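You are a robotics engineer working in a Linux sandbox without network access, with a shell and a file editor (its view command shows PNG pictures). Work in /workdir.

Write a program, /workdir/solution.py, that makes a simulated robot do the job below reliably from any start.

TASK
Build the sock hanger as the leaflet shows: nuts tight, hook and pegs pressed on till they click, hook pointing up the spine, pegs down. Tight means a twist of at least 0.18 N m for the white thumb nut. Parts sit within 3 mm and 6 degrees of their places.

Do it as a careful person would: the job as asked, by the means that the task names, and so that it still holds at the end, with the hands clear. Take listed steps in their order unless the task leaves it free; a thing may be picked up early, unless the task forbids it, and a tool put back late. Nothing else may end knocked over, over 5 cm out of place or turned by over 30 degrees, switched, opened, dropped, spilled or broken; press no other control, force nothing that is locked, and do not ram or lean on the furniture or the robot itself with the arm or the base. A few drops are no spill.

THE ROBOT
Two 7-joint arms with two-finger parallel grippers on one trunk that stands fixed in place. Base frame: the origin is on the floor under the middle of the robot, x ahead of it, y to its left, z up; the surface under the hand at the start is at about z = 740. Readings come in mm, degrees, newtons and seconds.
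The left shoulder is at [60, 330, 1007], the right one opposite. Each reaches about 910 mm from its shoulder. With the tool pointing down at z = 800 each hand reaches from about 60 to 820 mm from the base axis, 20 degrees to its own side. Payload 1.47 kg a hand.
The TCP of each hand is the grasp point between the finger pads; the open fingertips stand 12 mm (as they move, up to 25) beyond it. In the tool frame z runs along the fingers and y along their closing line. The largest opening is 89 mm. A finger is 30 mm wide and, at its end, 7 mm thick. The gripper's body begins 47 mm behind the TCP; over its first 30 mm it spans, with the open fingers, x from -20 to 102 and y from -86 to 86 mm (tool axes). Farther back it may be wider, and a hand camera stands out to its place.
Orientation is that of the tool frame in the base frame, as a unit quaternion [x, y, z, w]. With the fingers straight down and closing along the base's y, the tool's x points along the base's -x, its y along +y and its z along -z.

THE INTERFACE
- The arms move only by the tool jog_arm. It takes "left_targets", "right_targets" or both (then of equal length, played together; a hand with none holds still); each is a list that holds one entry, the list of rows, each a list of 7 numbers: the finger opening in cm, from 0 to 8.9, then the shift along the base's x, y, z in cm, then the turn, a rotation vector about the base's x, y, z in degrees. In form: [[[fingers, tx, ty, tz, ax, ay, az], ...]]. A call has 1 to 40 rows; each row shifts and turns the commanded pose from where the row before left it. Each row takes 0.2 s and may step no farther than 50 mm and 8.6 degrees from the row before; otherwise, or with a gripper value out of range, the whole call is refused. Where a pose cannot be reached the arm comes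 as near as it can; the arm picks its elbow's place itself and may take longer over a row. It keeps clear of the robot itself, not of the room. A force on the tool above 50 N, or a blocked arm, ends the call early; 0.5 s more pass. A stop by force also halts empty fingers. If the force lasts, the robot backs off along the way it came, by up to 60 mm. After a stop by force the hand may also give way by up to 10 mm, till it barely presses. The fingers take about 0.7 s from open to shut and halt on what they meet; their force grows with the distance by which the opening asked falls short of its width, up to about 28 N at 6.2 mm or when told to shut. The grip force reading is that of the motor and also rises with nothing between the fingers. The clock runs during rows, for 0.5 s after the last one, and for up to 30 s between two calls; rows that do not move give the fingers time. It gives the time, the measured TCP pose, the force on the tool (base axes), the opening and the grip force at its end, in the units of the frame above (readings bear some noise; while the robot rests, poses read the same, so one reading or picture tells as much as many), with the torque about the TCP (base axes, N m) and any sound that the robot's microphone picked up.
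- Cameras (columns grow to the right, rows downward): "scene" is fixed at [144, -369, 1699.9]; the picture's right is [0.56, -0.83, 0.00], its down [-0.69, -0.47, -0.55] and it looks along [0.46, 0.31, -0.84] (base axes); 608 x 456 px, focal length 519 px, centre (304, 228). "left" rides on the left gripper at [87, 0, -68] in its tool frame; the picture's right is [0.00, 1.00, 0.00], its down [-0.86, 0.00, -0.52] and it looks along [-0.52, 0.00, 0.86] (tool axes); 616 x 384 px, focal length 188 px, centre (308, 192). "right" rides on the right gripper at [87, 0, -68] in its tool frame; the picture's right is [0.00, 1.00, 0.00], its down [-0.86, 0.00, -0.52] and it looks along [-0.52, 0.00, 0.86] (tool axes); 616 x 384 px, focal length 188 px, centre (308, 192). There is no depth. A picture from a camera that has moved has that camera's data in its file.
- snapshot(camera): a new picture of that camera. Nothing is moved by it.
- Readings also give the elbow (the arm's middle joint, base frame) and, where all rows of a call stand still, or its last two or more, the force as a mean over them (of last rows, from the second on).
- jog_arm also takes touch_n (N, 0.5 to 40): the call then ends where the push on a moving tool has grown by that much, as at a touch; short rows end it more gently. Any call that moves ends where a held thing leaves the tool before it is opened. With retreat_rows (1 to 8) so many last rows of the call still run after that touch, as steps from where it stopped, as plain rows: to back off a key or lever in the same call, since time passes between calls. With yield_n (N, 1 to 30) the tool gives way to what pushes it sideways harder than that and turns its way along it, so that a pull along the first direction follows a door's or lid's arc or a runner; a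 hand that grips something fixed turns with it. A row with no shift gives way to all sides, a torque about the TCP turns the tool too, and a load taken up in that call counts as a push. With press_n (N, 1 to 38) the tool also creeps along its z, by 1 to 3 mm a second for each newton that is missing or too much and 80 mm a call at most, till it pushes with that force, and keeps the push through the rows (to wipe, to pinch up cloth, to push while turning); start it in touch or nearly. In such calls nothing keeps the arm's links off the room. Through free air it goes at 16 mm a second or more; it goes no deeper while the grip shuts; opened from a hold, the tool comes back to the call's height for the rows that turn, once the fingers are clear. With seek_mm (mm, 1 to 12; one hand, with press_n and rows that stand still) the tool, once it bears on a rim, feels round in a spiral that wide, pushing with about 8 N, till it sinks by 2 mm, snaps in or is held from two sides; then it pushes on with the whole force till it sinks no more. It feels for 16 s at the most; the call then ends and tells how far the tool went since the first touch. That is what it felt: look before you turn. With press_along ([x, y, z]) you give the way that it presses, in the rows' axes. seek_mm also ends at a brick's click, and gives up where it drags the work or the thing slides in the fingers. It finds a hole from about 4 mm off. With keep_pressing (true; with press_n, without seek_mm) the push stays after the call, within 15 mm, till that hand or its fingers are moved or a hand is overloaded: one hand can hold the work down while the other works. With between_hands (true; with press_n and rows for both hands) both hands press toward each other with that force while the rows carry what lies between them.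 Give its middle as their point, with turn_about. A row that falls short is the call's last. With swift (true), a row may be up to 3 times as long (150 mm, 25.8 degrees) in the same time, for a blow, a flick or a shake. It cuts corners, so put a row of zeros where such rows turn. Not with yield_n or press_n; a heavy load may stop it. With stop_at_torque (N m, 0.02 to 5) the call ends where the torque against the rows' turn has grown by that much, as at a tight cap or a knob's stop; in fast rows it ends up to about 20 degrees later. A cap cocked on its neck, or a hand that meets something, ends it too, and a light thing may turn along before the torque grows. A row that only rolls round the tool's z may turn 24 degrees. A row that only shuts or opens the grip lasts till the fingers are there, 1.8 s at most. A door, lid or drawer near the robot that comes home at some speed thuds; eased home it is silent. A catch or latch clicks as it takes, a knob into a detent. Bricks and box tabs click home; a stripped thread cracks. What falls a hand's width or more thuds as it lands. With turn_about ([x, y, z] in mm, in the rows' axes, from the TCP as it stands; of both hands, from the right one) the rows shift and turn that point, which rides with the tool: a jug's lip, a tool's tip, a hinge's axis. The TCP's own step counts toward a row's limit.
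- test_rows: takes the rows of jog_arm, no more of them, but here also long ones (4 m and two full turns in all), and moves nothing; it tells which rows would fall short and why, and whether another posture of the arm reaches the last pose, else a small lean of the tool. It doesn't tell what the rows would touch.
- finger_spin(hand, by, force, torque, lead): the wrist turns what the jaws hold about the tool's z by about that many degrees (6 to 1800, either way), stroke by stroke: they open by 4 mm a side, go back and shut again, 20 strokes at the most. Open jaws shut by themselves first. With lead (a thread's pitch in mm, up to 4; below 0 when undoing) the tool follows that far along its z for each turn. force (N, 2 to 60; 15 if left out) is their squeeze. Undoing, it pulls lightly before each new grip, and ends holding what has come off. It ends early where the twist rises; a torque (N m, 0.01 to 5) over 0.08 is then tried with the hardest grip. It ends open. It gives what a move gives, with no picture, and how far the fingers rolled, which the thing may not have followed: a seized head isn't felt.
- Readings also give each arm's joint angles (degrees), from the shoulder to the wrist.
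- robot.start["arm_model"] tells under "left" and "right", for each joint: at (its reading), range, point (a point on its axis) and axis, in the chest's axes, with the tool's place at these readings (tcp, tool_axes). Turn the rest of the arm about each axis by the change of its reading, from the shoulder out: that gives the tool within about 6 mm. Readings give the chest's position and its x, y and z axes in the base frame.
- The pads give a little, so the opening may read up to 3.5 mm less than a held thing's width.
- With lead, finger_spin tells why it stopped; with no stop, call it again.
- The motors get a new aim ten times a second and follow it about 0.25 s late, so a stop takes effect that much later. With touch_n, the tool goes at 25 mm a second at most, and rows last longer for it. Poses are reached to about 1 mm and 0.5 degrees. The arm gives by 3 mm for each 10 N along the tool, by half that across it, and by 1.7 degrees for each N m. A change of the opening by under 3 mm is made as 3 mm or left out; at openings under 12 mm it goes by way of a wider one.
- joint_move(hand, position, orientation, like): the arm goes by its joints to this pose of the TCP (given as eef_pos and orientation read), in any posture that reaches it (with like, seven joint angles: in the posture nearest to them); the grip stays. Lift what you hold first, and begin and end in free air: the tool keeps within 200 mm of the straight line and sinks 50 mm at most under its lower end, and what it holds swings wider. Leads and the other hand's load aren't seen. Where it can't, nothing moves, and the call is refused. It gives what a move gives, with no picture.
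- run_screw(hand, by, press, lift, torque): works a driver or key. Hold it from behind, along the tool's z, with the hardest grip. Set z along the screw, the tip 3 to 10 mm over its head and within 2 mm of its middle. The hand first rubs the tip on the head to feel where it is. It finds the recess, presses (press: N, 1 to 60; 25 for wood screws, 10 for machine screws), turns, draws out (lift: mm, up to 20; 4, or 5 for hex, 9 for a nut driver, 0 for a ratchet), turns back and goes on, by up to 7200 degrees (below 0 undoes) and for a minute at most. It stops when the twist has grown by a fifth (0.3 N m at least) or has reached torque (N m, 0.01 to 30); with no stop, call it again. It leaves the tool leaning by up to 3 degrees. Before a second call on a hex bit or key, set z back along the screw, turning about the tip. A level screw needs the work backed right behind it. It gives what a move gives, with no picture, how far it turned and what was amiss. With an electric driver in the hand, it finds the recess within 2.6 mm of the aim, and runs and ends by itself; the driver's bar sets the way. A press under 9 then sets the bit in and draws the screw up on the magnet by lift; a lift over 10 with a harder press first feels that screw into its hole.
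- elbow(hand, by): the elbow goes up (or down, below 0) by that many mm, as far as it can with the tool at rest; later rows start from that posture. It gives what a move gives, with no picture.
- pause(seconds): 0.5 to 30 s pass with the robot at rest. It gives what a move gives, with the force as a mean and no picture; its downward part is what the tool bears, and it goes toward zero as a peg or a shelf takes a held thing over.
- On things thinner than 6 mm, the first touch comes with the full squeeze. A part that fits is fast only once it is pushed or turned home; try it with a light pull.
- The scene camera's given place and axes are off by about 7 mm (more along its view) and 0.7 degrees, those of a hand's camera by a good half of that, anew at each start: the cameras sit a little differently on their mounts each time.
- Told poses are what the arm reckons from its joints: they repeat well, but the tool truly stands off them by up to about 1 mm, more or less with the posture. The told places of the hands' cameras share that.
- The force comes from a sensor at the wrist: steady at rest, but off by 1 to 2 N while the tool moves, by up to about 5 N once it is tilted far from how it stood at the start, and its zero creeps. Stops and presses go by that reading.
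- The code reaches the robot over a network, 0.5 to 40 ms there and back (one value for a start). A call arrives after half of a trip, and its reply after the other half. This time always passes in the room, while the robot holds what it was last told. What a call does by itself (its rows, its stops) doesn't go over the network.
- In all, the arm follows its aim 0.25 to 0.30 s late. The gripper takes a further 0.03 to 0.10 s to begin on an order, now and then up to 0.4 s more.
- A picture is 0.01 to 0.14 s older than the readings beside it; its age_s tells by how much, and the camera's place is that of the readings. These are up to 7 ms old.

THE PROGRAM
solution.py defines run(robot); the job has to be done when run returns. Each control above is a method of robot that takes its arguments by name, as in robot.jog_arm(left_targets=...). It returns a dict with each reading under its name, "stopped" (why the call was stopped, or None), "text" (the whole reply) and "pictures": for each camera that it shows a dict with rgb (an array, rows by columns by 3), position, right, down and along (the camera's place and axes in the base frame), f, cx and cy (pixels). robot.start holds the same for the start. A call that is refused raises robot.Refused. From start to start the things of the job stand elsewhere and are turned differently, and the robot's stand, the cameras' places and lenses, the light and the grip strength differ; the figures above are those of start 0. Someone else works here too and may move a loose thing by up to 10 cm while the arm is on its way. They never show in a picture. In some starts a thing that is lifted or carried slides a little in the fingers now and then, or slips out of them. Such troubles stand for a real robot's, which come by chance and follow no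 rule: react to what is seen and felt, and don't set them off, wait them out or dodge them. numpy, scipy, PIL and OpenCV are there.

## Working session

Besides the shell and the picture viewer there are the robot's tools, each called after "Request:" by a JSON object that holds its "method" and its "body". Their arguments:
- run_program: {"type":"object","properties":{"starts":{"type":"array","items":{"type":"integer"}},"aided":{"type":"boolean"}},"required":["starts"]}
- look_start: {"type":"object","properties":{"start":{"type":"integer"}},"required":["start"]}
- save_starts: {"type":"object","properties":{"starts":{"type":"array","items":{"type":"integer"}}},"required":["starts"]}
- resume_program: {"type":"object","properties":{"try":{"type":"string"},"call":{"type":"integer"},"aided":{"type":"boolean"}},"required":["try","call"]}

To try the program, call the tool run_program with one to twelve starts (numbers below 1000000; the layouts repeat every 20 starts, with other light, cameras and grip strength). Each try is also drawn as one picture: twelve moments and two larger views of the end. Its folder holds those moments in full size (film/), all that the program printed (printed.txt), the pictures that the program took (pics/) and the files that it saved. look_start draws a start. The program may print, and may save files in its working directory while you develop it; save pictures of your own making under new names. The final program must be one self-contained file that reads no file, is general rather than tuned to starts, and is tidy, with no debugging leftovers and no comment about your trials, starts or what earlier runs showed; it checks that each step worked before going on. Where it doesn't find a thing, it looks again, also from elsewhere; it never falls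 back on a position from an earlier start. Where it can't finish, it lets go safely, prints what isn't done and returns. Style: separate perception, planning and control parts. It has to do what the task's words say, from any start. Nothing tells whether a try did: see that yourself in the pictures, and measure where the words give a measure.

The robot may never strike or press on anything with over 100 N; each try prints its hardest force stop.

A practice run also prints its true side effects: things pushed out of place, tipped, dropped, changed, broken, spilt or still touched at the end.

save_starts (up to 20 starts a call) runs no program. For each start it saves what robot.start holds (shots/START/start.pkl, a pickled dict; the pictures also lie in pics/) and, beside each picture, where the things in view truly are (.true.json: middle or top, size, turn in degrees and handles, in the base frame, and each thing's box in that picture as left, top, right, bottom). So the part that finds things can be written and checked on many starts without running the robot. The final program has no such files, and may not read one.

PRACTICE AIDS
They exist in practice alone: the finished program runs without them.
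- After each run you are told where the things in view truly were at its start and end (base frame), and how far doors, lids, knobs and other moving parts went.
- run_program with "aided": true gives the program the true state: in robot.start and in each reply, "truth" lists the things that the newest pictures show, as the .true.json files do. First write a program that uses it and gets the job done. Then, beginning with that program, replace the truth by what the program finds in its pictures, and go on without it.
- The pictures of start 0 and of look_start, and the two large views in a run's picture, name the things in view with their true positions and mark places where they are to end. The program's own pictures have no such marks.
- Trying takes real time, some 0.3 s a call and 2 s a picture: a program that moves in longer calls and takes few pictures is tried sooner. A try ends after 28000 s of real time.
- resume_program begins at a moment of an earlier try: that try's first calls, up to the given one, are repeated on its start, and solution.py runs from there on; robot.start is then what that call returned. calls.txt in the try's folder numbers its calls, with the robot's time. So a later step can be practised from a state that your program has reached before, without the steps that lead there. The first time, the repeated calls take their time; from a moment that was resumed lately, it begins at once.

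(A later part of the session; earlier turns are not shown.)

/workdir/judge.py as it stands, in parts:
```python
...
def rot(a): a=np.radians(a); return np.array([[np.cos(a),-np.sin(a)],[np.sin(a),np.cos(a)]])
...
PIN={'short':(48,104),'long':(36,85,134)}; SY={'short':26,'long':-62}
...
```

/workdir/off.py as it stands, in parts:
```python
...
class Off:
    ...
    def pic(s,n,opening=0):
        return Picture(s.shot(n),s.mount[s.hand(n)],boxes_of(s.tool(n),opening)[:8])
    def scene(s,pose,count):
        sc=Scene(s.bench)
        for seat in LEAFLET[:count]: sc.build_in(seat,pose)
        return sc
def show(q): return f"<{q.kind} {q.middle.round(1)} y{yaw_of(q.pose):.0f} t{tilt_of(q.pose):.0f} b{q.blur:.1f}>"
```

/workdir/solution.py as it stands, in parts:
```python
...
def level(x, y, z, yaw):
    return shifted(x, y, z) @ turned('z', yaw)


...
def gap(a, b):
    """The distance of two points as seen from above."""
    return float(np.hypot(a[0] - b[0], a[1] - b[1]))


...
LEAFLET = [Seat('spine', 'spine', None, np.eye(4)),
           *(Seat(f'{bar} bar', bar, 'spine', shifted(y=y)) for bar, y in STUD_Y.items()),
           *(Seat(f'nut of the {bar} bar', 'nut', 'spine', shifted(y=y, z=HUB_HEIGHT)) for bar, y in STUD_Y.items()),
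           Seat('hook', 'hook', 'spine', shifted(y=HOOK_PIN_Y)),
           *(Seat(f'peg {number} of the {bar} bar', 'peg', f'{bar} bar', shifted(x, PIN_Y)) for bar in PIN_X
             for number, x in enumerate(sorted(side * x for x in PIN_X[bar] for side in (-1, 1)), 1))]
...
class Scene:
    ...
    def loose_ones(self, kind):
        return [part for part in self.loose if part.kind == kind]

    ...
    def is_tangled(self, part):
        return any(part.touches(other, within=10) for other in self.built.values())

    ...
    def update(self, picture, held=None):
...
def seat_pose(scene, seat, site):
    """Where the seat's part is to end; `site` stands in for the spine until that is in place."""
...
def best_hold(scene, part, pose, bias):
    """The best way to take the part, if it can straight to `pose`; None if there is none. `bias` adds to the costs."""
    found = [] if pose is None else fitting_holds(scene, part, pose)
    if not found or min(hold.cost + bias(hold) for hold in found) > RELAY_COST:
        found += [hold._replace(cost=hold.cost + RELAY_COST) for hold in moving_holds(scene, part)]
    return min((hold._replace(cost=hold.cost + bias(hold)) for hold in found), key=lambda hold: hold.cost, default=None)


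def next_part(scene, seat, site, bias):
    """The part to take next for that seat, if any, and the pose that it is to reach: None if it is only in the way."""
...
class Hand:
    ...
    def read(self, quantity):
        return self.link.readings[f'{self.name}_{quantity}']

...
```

```bash
cd /workdir && sed -n '970,1222p' solution.py; sed -n '1860,1945p' solution.py
```

```text
class Scene:
    """What lies where: the loose parts and those that are built in, kept up to date by every picture."""

    def __init__(self, bench):
        self.bench, self.loose, self.built = bench, [], {}
        self.play = {}      # by how much each bar is swung about its stud

    @property
    def parts(self):
        return self.loose + list(self.built.values())

    @property
    def frame(self):
        return [part for part in self.built.values() if part.kind in FRAME_KINDS]

    def loose_ones(self, kind):
        return [part for part in self.loose if part.kind == kind]

    def lacks(self, kind):
        return sum(seat.kind == kind for seat in LEAFLET) > sum(part.kind == kind for part in self.parts)

    def is_tangled(self, part):
        return any(part.touches(other, within=10) for other in self.built.values())

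    def build_in(self, seat, pose):
        self.built[seat.name] = Part(seat.kind, pose)
        self._place_assembly(self.built['spine'].pose)

    def take_out(self, seat):
        self.loose.append(self.built.pop(seat.name))

    def update(self, picture, held=None):
        view = picture.behind(held.bodies if held else [])
        whole = view.clear
        view.clear = whole & self.bench.open_view(picture)
        self.follow_assembly(view)
        apart = {colour: self._without_built(view, colour) for colour in COLOURS}
        seen = [part for part in self.loose if self._still_there(part, apart[part.shape.colour])]
        self.loose = [part for i, part in enumerate(seen) if not any(part.is_same(other) for other in seen[:i])]
        if not held:
            self._find_new_parts(view, whole)

    def _place_assembly(self, spine_pose):
        for seat in LEAFLET:
            if seat.name in self.built:
                base = self.built[seat.parent].pose @ seat.place if seat.parent else spine_pose
                self.built[seat.name].pose = base @ turned('z', self.play.get(seat.name, 0))

    def _without_built(self, picture, colour):
        alike = [part for part in self.built.values() if part.shape.colour == colour]
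        return picture.behind([body for part in alike for body in part.bodies])

    def _bare_frame(self, picture, assembly=None):
        """The picture less all that sits on the frame; `assembly` stands in for the built parts."""
        fittings = [part for part in assembly or self.built.values() if part.kind not in FRAME_KINDS]
        return picture.behind([body for part in fittings for body in part.bodies])

    def _frames_in(self, picture, within, swings):
        """The frame, at most that far shifted and swung, as it may show: its agreement, its parts, the bare picture."""
        trials, found, spine = [], [], self.built['spine'].pose
        for swing in swings:
            trial = [part.at(spine @ turned('z', swing) @ inverse(spine) @ part.pose) for part in self.built.values()]
            trials.append((slide_onto_colour(trial, picture, within) if within else 1, trial))
        for _, trial in sorted(trials, key=lambda entry: -entry[0])[:4]:
            frame, bare = [part for part in trial if part.kind in FRAME_KINDS], self._bare_frame(picture, trial)
            fit(frame, [bare], LYING)
            agreed, cover = agreement(frame, [bare]), min(bare.cover(part) for part in frame[1:] or frame)
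            if agreed > (0.7 * SURE if cover > 0.85 else SURE) and cover > 0.5:
                found.append((agreed, frame, bare))
        return found

    def follow_assembly(self, picture):
        frame = self.frame
        if not frame or picture.blur(frame[0].middle) > 3 or np.mean([picture.shows(part) for part in frame]) < 0.4:
            return
        found = (self._frames_in(picture, 0, [0]) + self._frames_in(picture, 20, range(-8, 9, 2))
                 or self._frames_in(picture, 150, range(-60, 61, 3)))
        if not found:
            return
        _, (spine, *bars), bare = max(found, key=lambda entry: entry[0])
        is_sharp = picture.blur(spine.middle) < 1.8
        for bar in bars:
            if is_sharp and bare.shows(bar) > 0.5:
                fit([bar], [bare], LYING, NARROW_SEARCH)
                self.play[f'{bar.kind} bar'] = np.clip(yaw_of(inverse(spine.pose) @ bar.pose), -3, 3)
        if is_sharp or np.abs(spine.hull - frame[0].hull).max() > 5:
            self._place_assembly(self.bench.levelled(spine.pose))

    def is_reversed(self, part, picture):
        """Whether the picture shows the part lying the other way round than it is believed to."""
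        return best_fit(self._guesses(part, picture), [picture], LYING).pose[:3, 1] @ part.pose[:3, 1] < 0

    def swing_of(self, kind, picture):
        """By how many degrees a bar is out of square with the spine; None if the picture doesn't tell."""
        bare, frame = self._bare_frame(picture), [copy(part) for part in self.frame]
        fit(frame, [bare], LYING)
        spine, bar = frame[0], next(part for part in frame if part.kind == kind)
        between_bars = bare.behind([body for part in frame[1:] for body in part.bodies])
        for part, view in ((spine, between_bars), (bar, bare)):
            guesses = [part.at(part.pose @ turned('z', swing)) for swing in (0, 1.5, -1.5, 3, -3)]
            for guess in guesses:
                fit([guess], [view], ANCHORED)
            part.pose = max(guesses, key=lambda guess: agreement([guess], [view])).pose
            if agreement([part], [view]) < 0.6 * SURE:
                return None
        return yaw_of(inverse(spine.pose) @ bar.pose)

    def locate_seat(self, seat, picture):
        """The seat's pose as this very picture shows the frame round it; None if it doesn't show."""
        parent, own = self.built[seat.parent], self.built.get(seat.name)
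        believed = parent.pose @ seat.place
        carriers = [copy(part) for part in (self.frame if parent.kind == 'spine' else [parent]) if part is not own]
        view = self._bare_frame(picture).behind(own.bodies if own else []).around(believed[:3, 3], 100)
        fit(carriers, [view], ANCHORED)
        pose = carriers[0].pose @ seat.place
        return level(*pose[:2, 3], believed[2, 3], yaw_of(pose)) if agreement(carriers, [view]) > 0.75 * SURE else None

    @staticmethod
    def misfit(kind, place, picture):
        """How far, in mm and degrees, a part is off its place; without end if it doesn't show there."""
        ways = [shifted(z=z) for z in (0, 4, 8)] if kind == 'nut' else [turned('z', swing) for swing in (0, 7, -7)]
        guesses = [Part(kind, place @ way) for way in ways]
        for guess in guesses:
            fit([guess], [picture], ON_STUD if kind == 'nut' else ANCHORED)
        best = max(guesses, key=lambda guess: agreement([guess], [picture]))
        if agreement([best], [picture]) < (0.6 * SURE if picture.cover(best) > 0.4 else SURE):
            return np.inf, np.inf
        return gap(best.pose[:3, 3], place[:3, 3]), abs(yaw_of(inverse(place) @ best.pose))

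    def _still_there(self, part, view):
        blur, shown = view.blur(part.middle), view.shows(part)
        if shown < 0.6 or blur > 3.5:
            return True
        may_flip = not part.examined and blur < 0.8 * part.blur
        unmoved = copy(part)
        fit([unmoved], [view], LYING, NARROW_SEARCH)
        trial = best_fit(self._guesses(part, view) if may_flip else [copy(part)], [view], LYING)
        trial = max(trial, unmoved, key=lambda guess: merit(guess, [view]))
        has_moved = gap(trial.middle, part.middle) > 2 + 3 * blur
        if view.cover(trial) < 0.5 and agreement([trial], [view]) < SURE:
            return shown < 0.8 or view.cover(part) > 0.3
        if shown > 0.8 and (blur < part.blur or has_moved):
            part.pose, part.blur, part.examined = trial.pose, blur, part.examined and not has_moved
        return True

    def _guesses(self, part, picture, rolls=(0,), step=180, slopes=(0,)):
        """The part where it is, rolled about its length, with one end raised, and swung round in steps.

        A nut is also tried a little aside, and the spine or a bar farther along, where it looks much the same.
        """
        axes, yaw, slides = 'yx', yaw_of(part.pose), (0,)
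        if part.kind in PIN_X:
            axes, yaw, slides = 'xy', bearing(part.pose[:3, 0]), np.ptp(PIN_X[part.kind][:2]) * np.array([0, 1, -1])
        elif part.kind == 'nut':
            step, slides = min(step, 90), (6,)
        elif part.kind == 'spine':
            slides = range(-36, 37, 9)
        along = yaw + 90 * (part.kind == 'spine')
        return [self.bench.laid(part.kind, turned('z', yaw + swing) @ turned(axes, (roll, slope)), picture.eye,
                                part.middle + slide * direction(along + swing))
                for slide, roll, slope, swing in product(slides, rolls, slopes, range(0, 360, step))]

    def _find_new_parts(self, view, whole):
        fringe = cv2.dilate(1 - whole, square(3)) > 0
        for colour in COLOURS:
            kinds = [kind for kind in SHAPES if SHAPES[kind].colour == colour and not self._is_used_up(kind)]
            known = [body for part in self.parts if part.shape.colour == colour for body in part.bodies]
            fresh = view.classes[colour] & view.clear & (1 - view.silhouette(known, margin=3))
            fresh = cv2.morphologyEx(fresh, cv2.MORPH_CLOSE, square(3))
            count, labels, stats, middles = cv2.connectedComponentsWithStats(fresh)
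            for label in range(1, count if kinds else 0):
                blur = view.blur(view.ground(middles[label], self.bench.board_z))
                if blur > 3.5 or not 200 < stats[label, cv2.CC_STAT_AREA] * blur ** 2 < 30000:
                    continue
                blob = labels == label
                for part in explain_blob(view, blob, kinds, self.bench):
                    may_be_more = part.kind in ('short', 'nut') and (blob & fringe).any()
                    if view.shows(part) > 0.8 and not may_be_more:
                        self._admit(part, view, blur)

    def _is_used_up(self, kind):
        return all(seat.name in self.built for seat in LEAFLET if seat.kind == kind)

    def _admit(self, part, view, blur):
        if view.cover(part) < 0.5 or (part.shape.colour == 'white' and agreement([part], [view]) < 0.3):
            return
        alike = [other.cloud for other in self.parts if other.shape.colour == part.shape.colour]
        if not alike or (cKDTree(np.vstack(alike)).query(part.cloud)[0] < 5).mean() < 0.5:
            part.blur = blur
            self.loose.append(part)

    def come_to_rest(self, part):
        """How a part that is let go just over the ground is likely to lie."""
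        return self.bench.laid(part.kind, part.shape.settled(part.pose), part.middle + 1000 * UP, part.middle)

    def lies_flat(self, part, picture):
        """Whether the picture shows the part lying level and face up; if so, it is posed by it."""
        if part.kind == 'nut':      # from one place it looks much the same however it lies
            return False
        picture = self._without_built(picture, part.shape.colour)
        best = best_fit(self._guesses(part, picture, rolls=(0, 180)), [picture], LYING)
        is_flat = (max(tilt_of(best.pose), tilt_of(part.pose)) < 30 and self.bench.bears_level(best)
                   and agreement([best], [picture]) > SURE)
        if is_flat:
            part.pose, part.blur, part.examined = best.pose, picture.blur(best.middle), True
        return is_flat

    def _credit(self, guess, pictures, props):
        """The guess's merit, less what it floats or sinks and is off balance, unless an edge or a prop bears it."""
        is_free = self.bench.bears_level(guess) and not any(guess.touches(prop) for prop in props)
        height = (guess.hull[:, 2] - self.bench.ground_z(guess.hull)).min()
        afloat = abs(height) if is_free else -height * self.bench.bears_level(guess)
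        unsteady = is_free * angle_between(guess.shape.settled(guess.pose)[2, :3], guess.pose[2, :3])
        return merit(guess, pictures) - np.clip((afloat - 1) / 8, 0, 0.3) - min(unsteady / 100, 0.2)

    def _best_attitude(self, part, pictures, credit, slopes):
        if part.kind in ('nut', 'hook'):
            guesses = self._guesses(part, pictures[0], (0, 45, 90, 180), 30, slopes)
        else:
            guesses = self._guesses(part, pictures[0], (0, 30, -30, 90, -90, 180), 180, slopes)
        guesses = [way for guess in guesses for way in self.bench.ways_to_lie(guess)]
        for guess in guesses:
            slide_onto_colour([guess], pictures[0])
            slide_in_depth(guess, pictures)
            fit([guess], pictures, ANYHOW)
        guesses = [copy(guess) for guess in sorted(guesses, key=credit, reverse=True)[:5] for _ in range(2)]
        for guess, reaches in zip(guesses, cycle((WIDE_SEARCH, FAR_SEARCH))):
            fit([guess], pictures, ANYHOW, reaches)
        return max(guesses, key=credit)

    def find_attitude(self, part, pictures):
        """Poses a part that may lean, or lie on its side or back, by several pictures; False if it can't."""
        pictures = [self._without_built(picture, part.shape.colour) for picture in pictures]
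        props = [other for other in self.parts if other is not part and part.touches(other, within=15)]
        credit = partial(self._credit, pictures=pictures, props=props)
        rise = min(np.degrees(PROP_HEIGHT / part.shape.radius), 35)
        slopes = (0, rise, -rise) if props and part.kind != 'nut' else (0,)
        best = self._best_attitude(part, pictures, credit, slopes)
        if gap(best.middle, part.middle) > 6 or credit(best) < PLAUSIBLE:
            best = max(best, self._best_attitude(best, pictures, credit, slopes), key=credit)
        flat = best_fit(self._guesses(best, pictures[0], rolls=(0, 180)), pictures, LYING)
        is_alike = angle_between(flat.pose[:3, 2], best.pose[:3, 2]) < 25
        if self.bench.bears_level(flat) and merit(flat, pictures) > credit(best) - 0.2 * is_alike:
            best = flat
        part.pose, part.blur, part.examined = best.pose, min(picture.blur(best.middle) for picture in pictures), True
        return merit(best, pictures) > PLAUSIBLE


# ======================================================================================================
# Planning
# ======================================================================================================

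HEADROOM = 46.0         # hands and what they carry travel this far above the board
        self.opening = opening
        self.jog([self.row()])

    def feel_toward(self, goal, force=2.5, step=1.5):
        """Goes slowly until the tool touches something; returns how far above the goal it ends."""
        self.jog(self.rows_through([goal], step), touch_n=force)
        return self.pose[2, 3] - goal.position[2]

    def reach_down(self, stance):
        """Brings the open fingers down round something, from just above it."""
        self.move(stance.raised(22), within=1.5)
        if self.feel_toward(stance, force=4, step=4) > 3:
            raise Setback('the fingers met something on their way down')

    def grasp(self, hold, lift):
        """Takes a part from just above it and lifts it that high."""
        self.opening = hold.opening
        self.reach_down(hold.stance)
        offset = apply(inverse(self.pose), hold.stance.position) * (1, 0, 1)
        self.hold = hold._replace(held=hold.held.at(shifted(*offset) @ hold.held.pose))
        self.set_fingers(0)
        if not self.has_its_load:
            self.let_go()
            raise Setback('the fingers did not close on the part')
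        self.rise(lift)

    def let_go(self):
        hold, self.hold = self.hold, None
        self.set_fingers(hold.opening)

    def set_down(self, stance, height=24):
        """Lowers the held part gently, from that high above the stance, until it bears; tells whether it got down."""
        self.move(stance.raised(height))
        return any(self.feel_toward(stance.raised(-3)) < 6 for _ in range(2))

    def put_down_here(self):
        """Lowers whatever it holds onto what lies below, and lets go."""
        if self.has_its_load:
            self.feel_toward(self.stance.raised(TABLE_Z - self.load.hull[:, 2].min()), step=4)
            self.let_go()
            self.rise(HEADROOM)

    def straighten(self, pose):
        """Frees the held bar, which hangs askew on its stud, with a push; then turns it square and sets it down."""
        self.feel_toward(self.stance.raised(-12), force=10)
        self.set_down(Stance.near(pose @ inverse(self.hold.held.pose)), height=9)

    def slip_on(self, goal, fit):
        """Lowers the held part over its pin, feeling round for the hole if need be; tells whether it is on."""
        self.move(goal.raised(fit.entry + 3), within=1.5)
        unloaded = self.push
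        self.feel_toward(goal.raised(fit.rest - 3))
        if self.pose[2, 3] > goal.position[2] + fit.rest + 3:
            self.jog([self.row()] * 5, press_n=5, seek_mm=4)
        return self.pose[2, 3] < goal.position[2] + fit.rest + 3 or self.has_caught(unloaded)

    def has_caught(self, unloaded):
        """Whether a light pull brings the hanger along, as it does with a nut that has slid down in the fingers."""
        stance = self.stance
        self.jog([self.row(UP * 9)] + [self.row()] * 5)
        if unloaded - self.push < FRAME_WEIGHT / 2:
            return False
        self.feel_toward(stance.raised(-2))
        return True

    def click_home(self, stance):
        """Presses down harder and harder until it clicks; tells whether it did."""
        self.move(stance.raised(4), within=1.5)
        way = -UP - 0.35 * direction(heading(self.name, stance.position))      # a pressing arm gives way outward
        clicks, zero, depth, stopped = self.link.clicks, self.push, 0.0, None
        while self.link.clicks == clicks and not stopped and self.push - zero < HARDEST_PRESS - 1.5 and depth < 50:
            step = min(6.0, (HARDEST_PRESS - self.push + zero) / 1.6)
            stopped = self.jog([self.row(way * step / 2)] * 2 + [self.row()])
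            depth += step
        if not stopped:
            self.jog([self.row(-way * depth / 3)] * 3)
        self.move(stance.raised(20))
        return self.link.clicks > clicks

    def hold_down(self, stance):
        """Pins the work to the board until the hand's next move."""
        self.move(stance.raised(6))
        self.jog([self.row()] * 5, press_n=10, press_along=[0, 0, -1], keep_pressing=True)
        if abs(self.pose[2, 3] - stance.position[2]) > 5:
            raise Setback('the finger missed the bar that it is to hold')
```

```bash
cd /workdir && cat smoke.py | head -80; cat off.py | head -60; cat build.sh
```

```text
import os,sys
exec(open('off.py').read())
o=Off('038_start119'); o18=Off('038_start118')
exec(open('/tmp/sol_dbg.py').read())
start=pickle.load(open(sorted(glob.glob('shots/*/start.pkl'))[0],'rb'))
class Fake:
    class Refused(Exception): pass
    def __init__(s,off,n): s.start=dict(start); s.r=dict(start); s.off=off; s.n=n; s.grip=22.
    def out(s): s.r['stopped']=None; s.r['t']+=1; return dict(s.r)
    def pose(s,h): return pose_of(s.r[h+'_eef_pos'],Rotation.from_quat(s.r[h+'_orientation']).as_matrix())
    def put(s,h,p):
        s.r[h+'_eef_pos']=p[:3,3].tolist(); s.r[h+'_orientation']=Rotation.from_matrix(p[:3,:3]).as_quat().tolist()
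        s.r[h+'_joint angles']=easy_joints(h,start['arm_model'][h],Stance.near(p)).tolist()
    def jog_arm(s,left_targets=None,right_targets=None,**k):
        h='left' if left_targets else 'right'; p=s.pose(h)
        for row in (left_targets or right_targets)[0]:
            p=nudged(p,np.r_[np.array(row[1:4])*10,np.radians(row[4:])])
            if k.get('touch_n') and p[2,3]<775.5: p[2,3]=775.5
        w=row[0]*10
        s.r[h+'_gripper_width']=max(w,s.grip) if (p[2,3]<780 or s.r[h+'_gripper_width']==s.grip) else w
        s.put(h,p); return s.out()
    def joint_move(s,hand,position,orientation,like): s.put(hand,pose_of(position,Rotation.from_quat(orientation).as_matrix())); return s.out()
    def elbow(s,**k): return s.out()
    def snapshot(s,camera): s.r['pictures']={camera:s.off.shot(s.n)}; return s.out()
def setup(off,n,pose,count):
    b=Builder(Fake(off,n)); _G['b']=b; _G['f']=open('/tmp/smoke.txt','a')
    bench=Bench.__new__(Bench); vars(bench).update(vars(off.bench)); b.scene=Scene(bench); b.site=level(612,24,750,-90)
    for seat in LEAFLET[:count]: b.scene.build_in(seat,pose); b.done.add(seat.name)
    for h in b.hands.values(): h.mount=off.mount[off.hand(n)]; h.move(*way_in(h.name,h.stance))
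    return b
open('/tmp/smoke.txt','w').close()
b=setup(o,550,level(662,-24,750,-104),5); print(is_astray(b.scene)); b.move_hanger()
b=setup(o18,824,level(553,2,750,-89),14); b.look(b.active); print([show(q) for q in b.scene.loose],[b.scene.is_tangled(q) for q in b.scene.loose]); b.move_hanger()
hand=b.active; q=b.scene.loose[0]; hand.hold=best_hold(b.scene,q,None,b.bias); b.scene.loose.remove(q); b.link.robot.r[hand.name+'_gripper_width']=0; b.link.readings[hand.name+'_gripper_width']=0
b.recover()
b=setup(o,64,level(612,24,750,-90),0); b.recover()

b=setup(o18,822,level(553,2,750,-89),14); b.look(b.active); b.link.robot.grip=19.
TRIES_PER_STEP=3; MOVES_PER_SEAT=2
print(b.attempt('x',partial(b.build,LEAFLET[14])))
b=setup(o18,822,level(553,2,750,-89),14); b.look(b.active); h=b.hands['left']; h.opening=0; b.link.robot.grip=12.
b.link.robot.r['left_gripper_width']=b.link.readings['left_gripper_width']=12.; b.empty(h); print('emptied',h.width,h.stance)
b=setup(o,64,level(612,24,750,-90),0); b.look(b.active); print([show(q) for q in b.scene.loose]); b.link.robot.grip=19.
q=b.scene.loose_ones('peg')[0]; hold=best_hold(b.scene,q,None,b.bias); h=b.go(hold.hand,hold.stance.raised(HEADROOM),hold.opening); h.hold=hold; b.scene.loose.remove(q); b.lay_down(h,q.middle); print('laid',h.stance,b.failed_spots)
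"""offline access to the pictures of an unaided run"""
import json,os
exec(open('/workdir/dev.py').read())
class Off:
    def __init__(s,run,board_z=750.):
        s.d=f'runs/{run}'
        s.F={int(f.split('/')[-1].split('_')[0]):f for f in glob.glob(s.d+'/pics/*_[lr]*.png') if '/000_' not in f}
        s.N=sorted(s.F); s.mount={'left':np.zeros(6),'right':np.zeros(6)}
        cache=s.d+'/mounts.pkl'
        if os.path.exists(cache): s.mount=pickle.load(open(cache,'rb'))
        else:
            sc=s.survey(board_z)
            for k in (8,12):
                P=[s.pic(n) for n in s.N[k:k+4]]
                T=[q for q in sc.loose if q.kind!='nut' and sc.bench.bears_level(q)]
                m=calibrate(P,T)
                if m is not None: s.mount[s.hand(s.N[k])]=m
            pickle.dump(s.mount,open(cache,'wb'))
        s.scene0=s.survey(board_z); s.bench=s.scene0.bench
    def survey(s,z):
        P=[s.pic(n) for n in s.N[:8]]; sc=Scene(Bench(P,z))
        for p in P: sc.update(p)
        return sc
    def hand(s,n): return s.F[n].split('_')[-1][:-4]
    def rgb(s,n): return cv2.imread(s.F[n])[...,::-1]
    def shot(s,n): return dict({k:(np.array(v) if isinstance(v,list) else v) for k,v in json.load(open(s.F[n][:-3]+'json')).items()},rgb=s.rgb(n))
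    def tool(s,n): return Picture(s.shot(n),np.zeros(6),[]).told@inverse(CAMERA)
    def pic(s,n,opening=0):
        return Picture(s.shot(n),s.mount[s.hand(n)],boxes_of(s.tool(n),opening)[:8])
    def scene(s,pose,count):
        sc=Scene(s.bench)
        for seat in LEAFLET[:count]: sc.build_in(seat,pose)
        return sc
def show(q): return f"<{q.kind} {q.middle.round(1)} y{yaw_of(q.pose):.0f} t{tilt_of(q.pose):.0f} b{q.blur:.1f}>"
#!/bin/bash
cd /workdir; cat src/*.py > solution.py
[ "$1" = dbg ] && cat dbg_tail.py >> solution.py
[ -n "$2" ] && echo "$2" >> solution.py
python3 -c "import solution" && wc -l solution.py
```

```bash
cd /workdir; for b in 032 033 036 037 038 039 040; do echo -n "$b: "; for d in runs/${b}_*; do echo -n "$(tail -1 $d/calls.txt | cut -d' ' -f1) "; done; echo; echo "   began $(stat -c %y runs/${b}_*/solution.py | sort | head -1 | cut -c12-19)  ends: $(for d in runs/${b}_*; do stat -c %y $d/* | sort | tail -1 | cut -c12-16; done | sort | tr '\n' ' ')"; done
cat > t155.py <<'E'
exec(open('off.py').read())
o=Off('040_start155')
def is_caught(scene, part):
    pins = [scene.built[seat.parent].pose @ seat.place for seat in LEAFLET if seat.kind == part.kind and seat.parent in scene.built]
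    return scene.is_tangled(part) and all(gap(pin[:3, 3], part.pose[:3, 3]) > 6 for pin in pins)
sc=o.scene(level(547,-10,750,-90),5)
for n in (270,288,291,293):
    sc.update(o.pic(n))
    print(n,show(sc.built['spine']),[(show(q),sc.is_tangled(q),is_caught(sc,q),round(gap(q.pose[:3,3],seat_pose(sc,LEAFLET[5],None)[:3,3]),1)) for q in sc.loose_ones('hook')])
part,pose=next_part(sc,LEAFLET[5],sc.built['spine'].pose,lambda h:0)
print(show(part),pose is not None); h=best_hold(sc,part,pose,lambda h:0); print(h.hand,h.stance,h.fits,h.cost)
E
time python3 t155.py
```

```text
032: 523 569 663 589 573 574 518 549 546 512 479 693 
   began 23:08:59  ends: 00:04 23:51 23:52 23:53 23:53 23:53 23:54 23:54 23:55 23:55 23:57 23:59 
033: 278 233 198 198 200 221 
   began 00:15:08  ends: 00:41 00:41 00:42 00:42 00:42 00:44 
036: 613 519 641 482 530 530 623 479 525 613 
   began 02:34:06  ends: 03:10 03:11 03:11 03:12 03:13 03:13 03:17 03:17 03:19 03:24 
037: 567 536 
   began 03:37:23  ends: 04:16 04:17 
038: 547 565 588 497 601 630 605 626 936 1464 629 533 
   began 05:07:46  ends: 05:45 05:47 05:47 05:48 05:48 05:49 05:51 05:53 05:53 05:57 06:46 06:49 
039: 774 944 1178 837 2583 839 1265 952 766 810 962 260 
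   began 07:56:12  ends: 08:20 08:54 08:55 08:57 08:57 09:00 09:01 09:02 09:03 09:20 09:24 09:51 
040: 549 571 525 560 603 539 507 415 573 533 683 595 
   began 11:26:49  ends: 12:00 12:05 12:06 12:06 12:06 12:07 12:09 12:10 12:11 12:11 12:13 12:16 
270 <spine [556.7 -24.4 763.5] y-89 t0 binf> []
288 <spine [558.3 -23.4 763.5] y-88 t0 binf> [('<hook [658.6 -21.7 757.9] y-86 t0 b1.0>', True, False, 3.4)]
291 <spine [559.1 -23.3 763.5] y-87 t0 binf> [('<hook [658.6 -21.7 757.9] y-86 t0 b1.0>', True, False, 4.0)]
293 <spine [558.9 -23.2 763.5] y-87 t0 binf> [('<hook [658.6 -21.7 757.9] y-86 t0 b1.0>', True, False, 4.1)]
<hook [658.6 -21.7 757.9] y-86 t0 b1.0> True
right Stance(position=array([673.29, -20.9 , 773.38]), facing=3.7964249767627507, pitch=0) False 7.549742881763605
real	0m20.124s
user	0m29.844s
sys	0m0.264s
```

```bash
cd /workdir && rm -f t155.py && python3 - <<'E'
import cv2,numpy as np
T=[]
for s in range(148,160):
    im=cv2.imread(f'runs/040_start{s}/film.png')[600:1000,640:1280].copy()
    cv2.putText(im,str(s),(8,390),cv2.FONT_HERSHEY_SIMPLEX,1,(0,255,255),2); T.append(im)
cv2.imwrite('v/ends.png',np.vstack([np.hstack(T[i:i+3]) for i in range(0,12,3)]))
E
for d in runs/040_start*; do cmp -s $d/solution.py solution.py && echo -n "same " || echo -n "DIFF "; done; echo
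```

```text
same same same same same same same same same same same same 
```

View /workdir/v/ends.png

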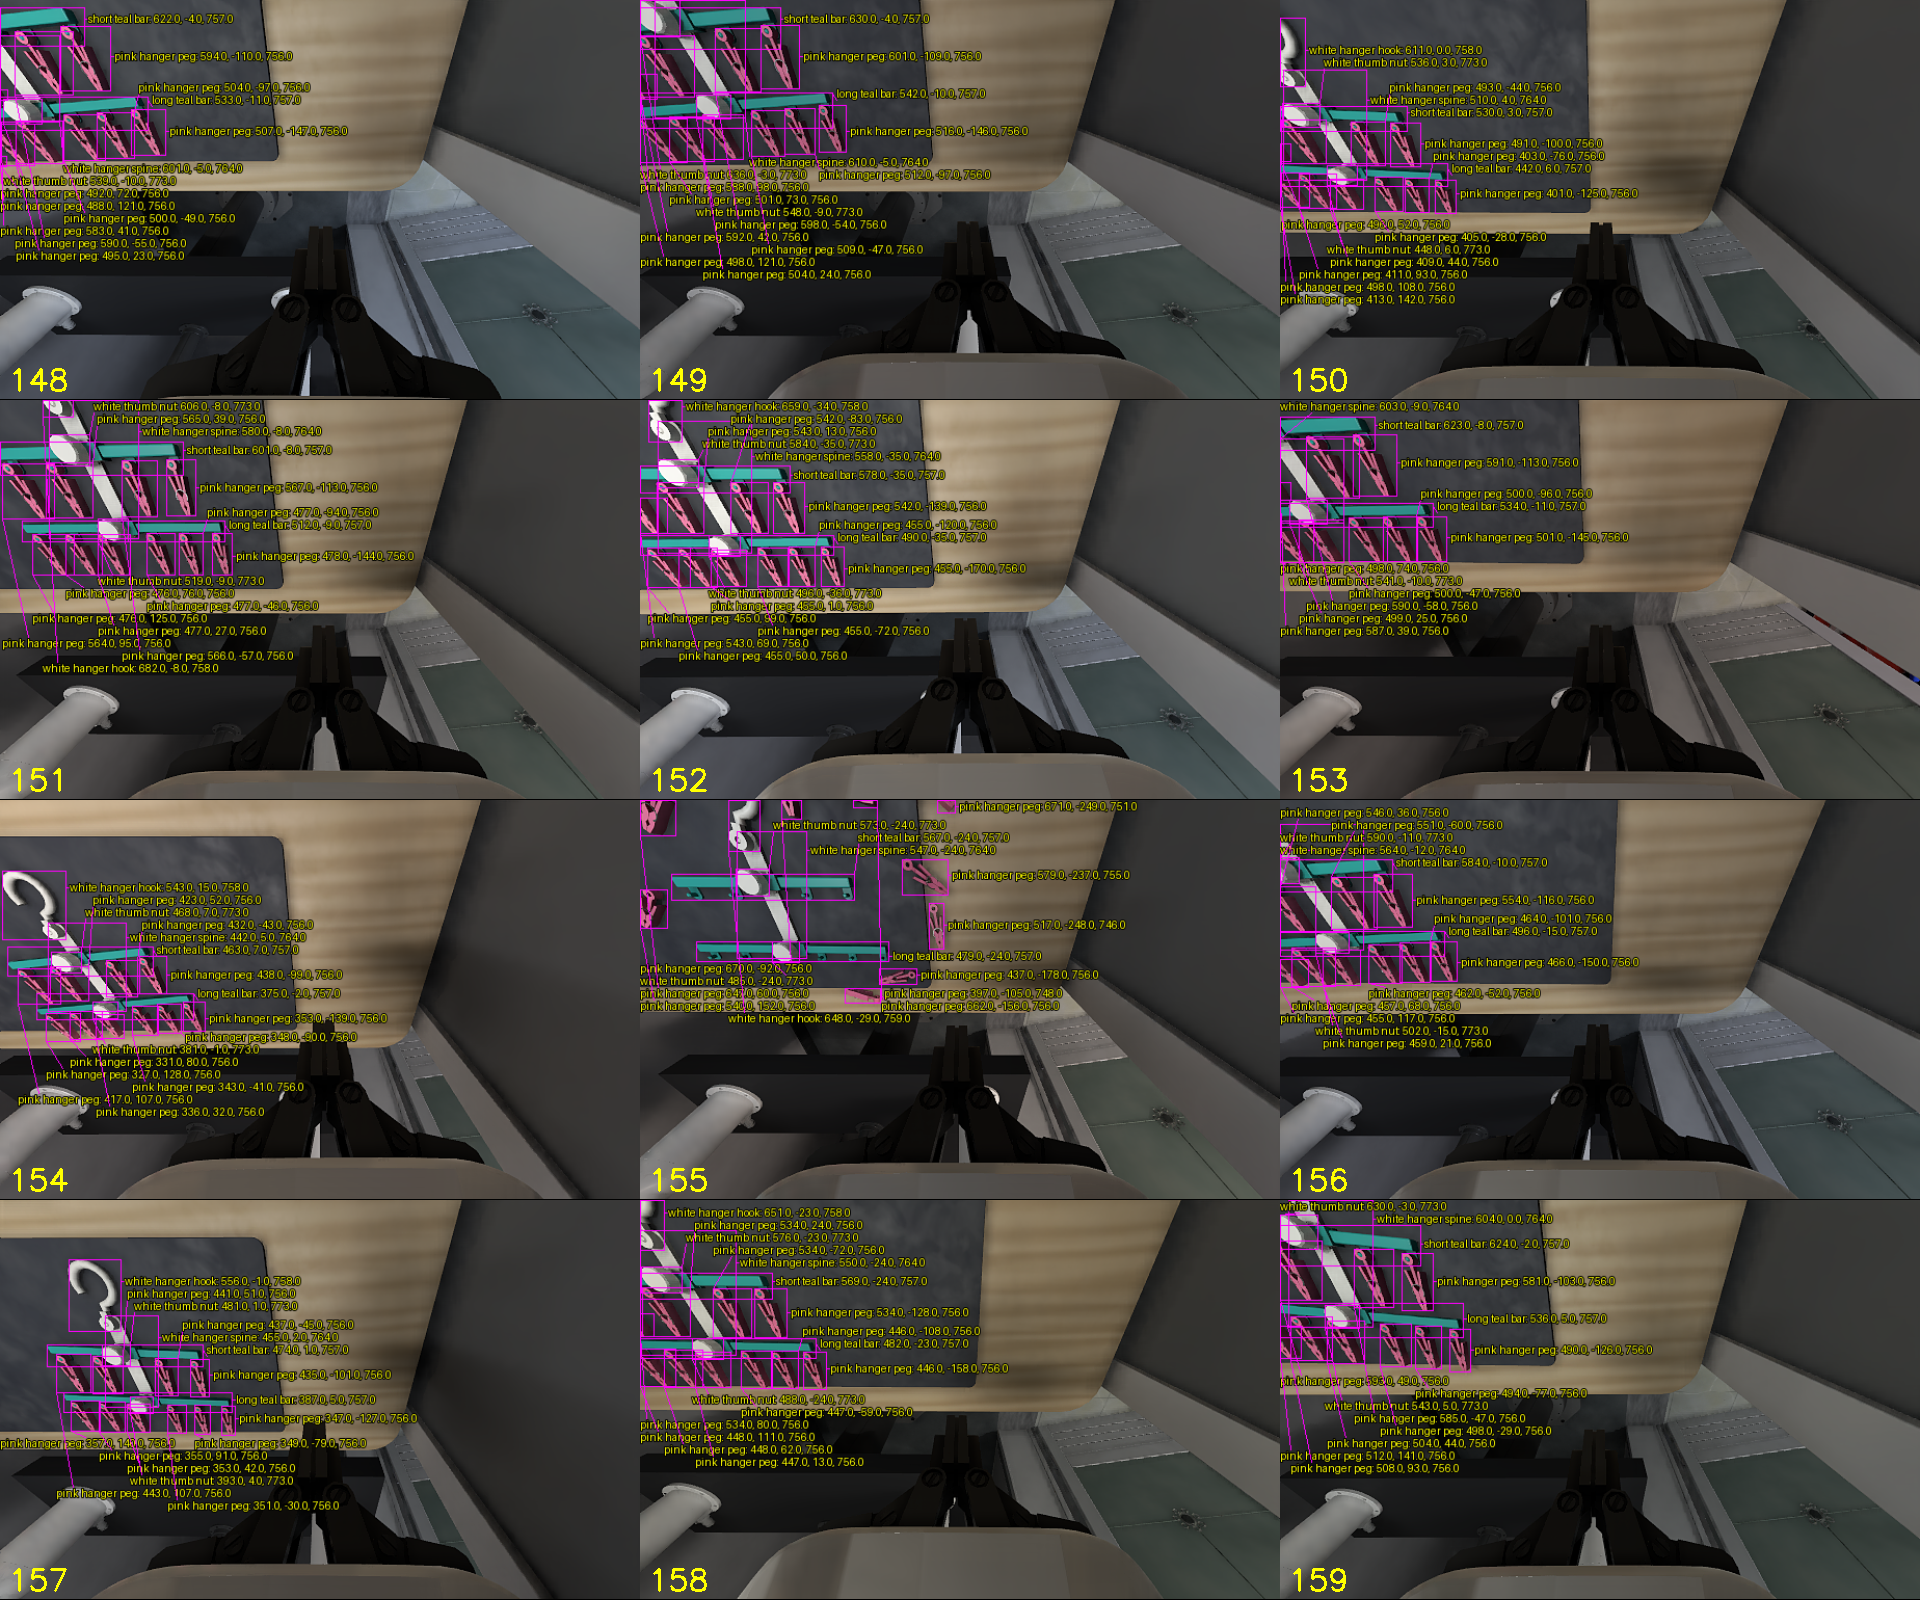

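```bash
cd /workdir && python3 - <<'E'
import numpy as np
from scipy.optimize import least_squares
from judge import rot,PIN,SY
D={148:"601,-5|622,-4;533,-11;539,-10|594,-110;504,-97;507,-147;492,72;488,121;500,-49;583,41;590,-55;495,23",
149:"610,-5|630,-4;542,-10;636,-3;548,-9|601,-109;516,-146;512,-97;588,98;501,73;598,-54;592,42;509,-47;498,121;504,24",
150:"510,4|530,3;442,6;536,3;448,6;611,0|493,-44;491,-100;403,-76;401,-125;496,52;405,-28;409,44;411,93;498,108;413,142",
151:"580,-8|601,-8;512,-9;606,-8;519,-9;682,-8|565,39;567,-113;477,-94;478,-144;476,76;477,-46;476,125;477,27;564,95;566,-57",
152:"558,-35|578,-35;490,-35;584,-35;496,-36;659,-34|542,-83;543,13;542,-139;455,-120;455,-170;455,1;455,99;455,-72;543,69;455,50",
153:"603,-9|623,-8;534,-11;541,-10|591,-113;500,-96;501,-145;498,74;500,-47;590,-58;499,25;587,39",
154:"442,5|463,7;375,-2;468,7;381,-1;543,15|423,52;432,-43;438,-99;353,-139;348,-90;331,80;327,128;343,-41;417,107;336,32",
156:"564,-12|584,-10;496,-15;590,-11;502,-15|546,36;551,-60;554,-116;464,-101;466,-150;462,-52;457,68;455,117;459,21",
157:"455,2|474,1;387,5;481,1;393,4;556,-1|441,51;437,-45;435,-101;347,-127;357,140;349,-79;355,91;353,42;443,107;351,-30",
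158:"550,-24|569,-24;482,-23;576,-23;488,-24;651,-23|534,24;534,-72;534,-128;446,-108;446,-158;447,-59;534,80;448,111;448,62;447,13",
159:"604,0|624,-2;536,5;630,-3;543,5|581,-103;490,-126;593,49;494,-77;585,-47;498,-29;504,44;512,141;508,93"}
axis=np.array([(0,y) for y in (0,20,-68,26,-62,101)],float)
pegs=np.array([(s*x,SY[b]-40.7) for b in PIN for x in PIN[b] for s in (-1,1)])
P=lambda t:np.array([[float(v) for v in r.split(',')] for r in t.split(';')])
for s,t in D.items():
    sp,ax,pg=map(P,t.split('|')); ax=np.vstack([sp,ax])
    def off(v):
        out=[]
        for pts,model in ((ax,axis),(pg,pegs)):
            l=(pts-v[:2])@rot(v[2]); out.append(l-model[np.linalg.norm(l[:,None]-model,axis=2).argmin(1)])
        return np.vstack(out)
    v=least_squares(lambda v:off(v).ravel(),np.r_[sp[0],-90.]).x
    print(s,f'{len(ax)+len(pg)} parts in view, worst offset {np.linalg.norm(off(v),axis=1).max():.1f} mm')
E
cmp solution.py solution_040.py && echo unchanged
```

```text
148 13 parts in view, worst offset 1.4 mm
149 15 parts in view, worst offset 1.1 mm
150 16 parts in view, worst offset 1.4 mm
151 16 parts in view, worst offset 1.1 mm
152 16 parts in view, worst offset 1.1 mm
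153 12 parts in view, worst offset 1.5 mm
154 16 parts in view, worst offset 1.2 mm
156 14 parts in view, worst offset 1.3 mm
157 16 parts in view, worst offset 1.0 mm
158 16 parts in view, worst offset 1.3 mm
159 14 parts in view, worst offset 1.2 mm
unchanged
```

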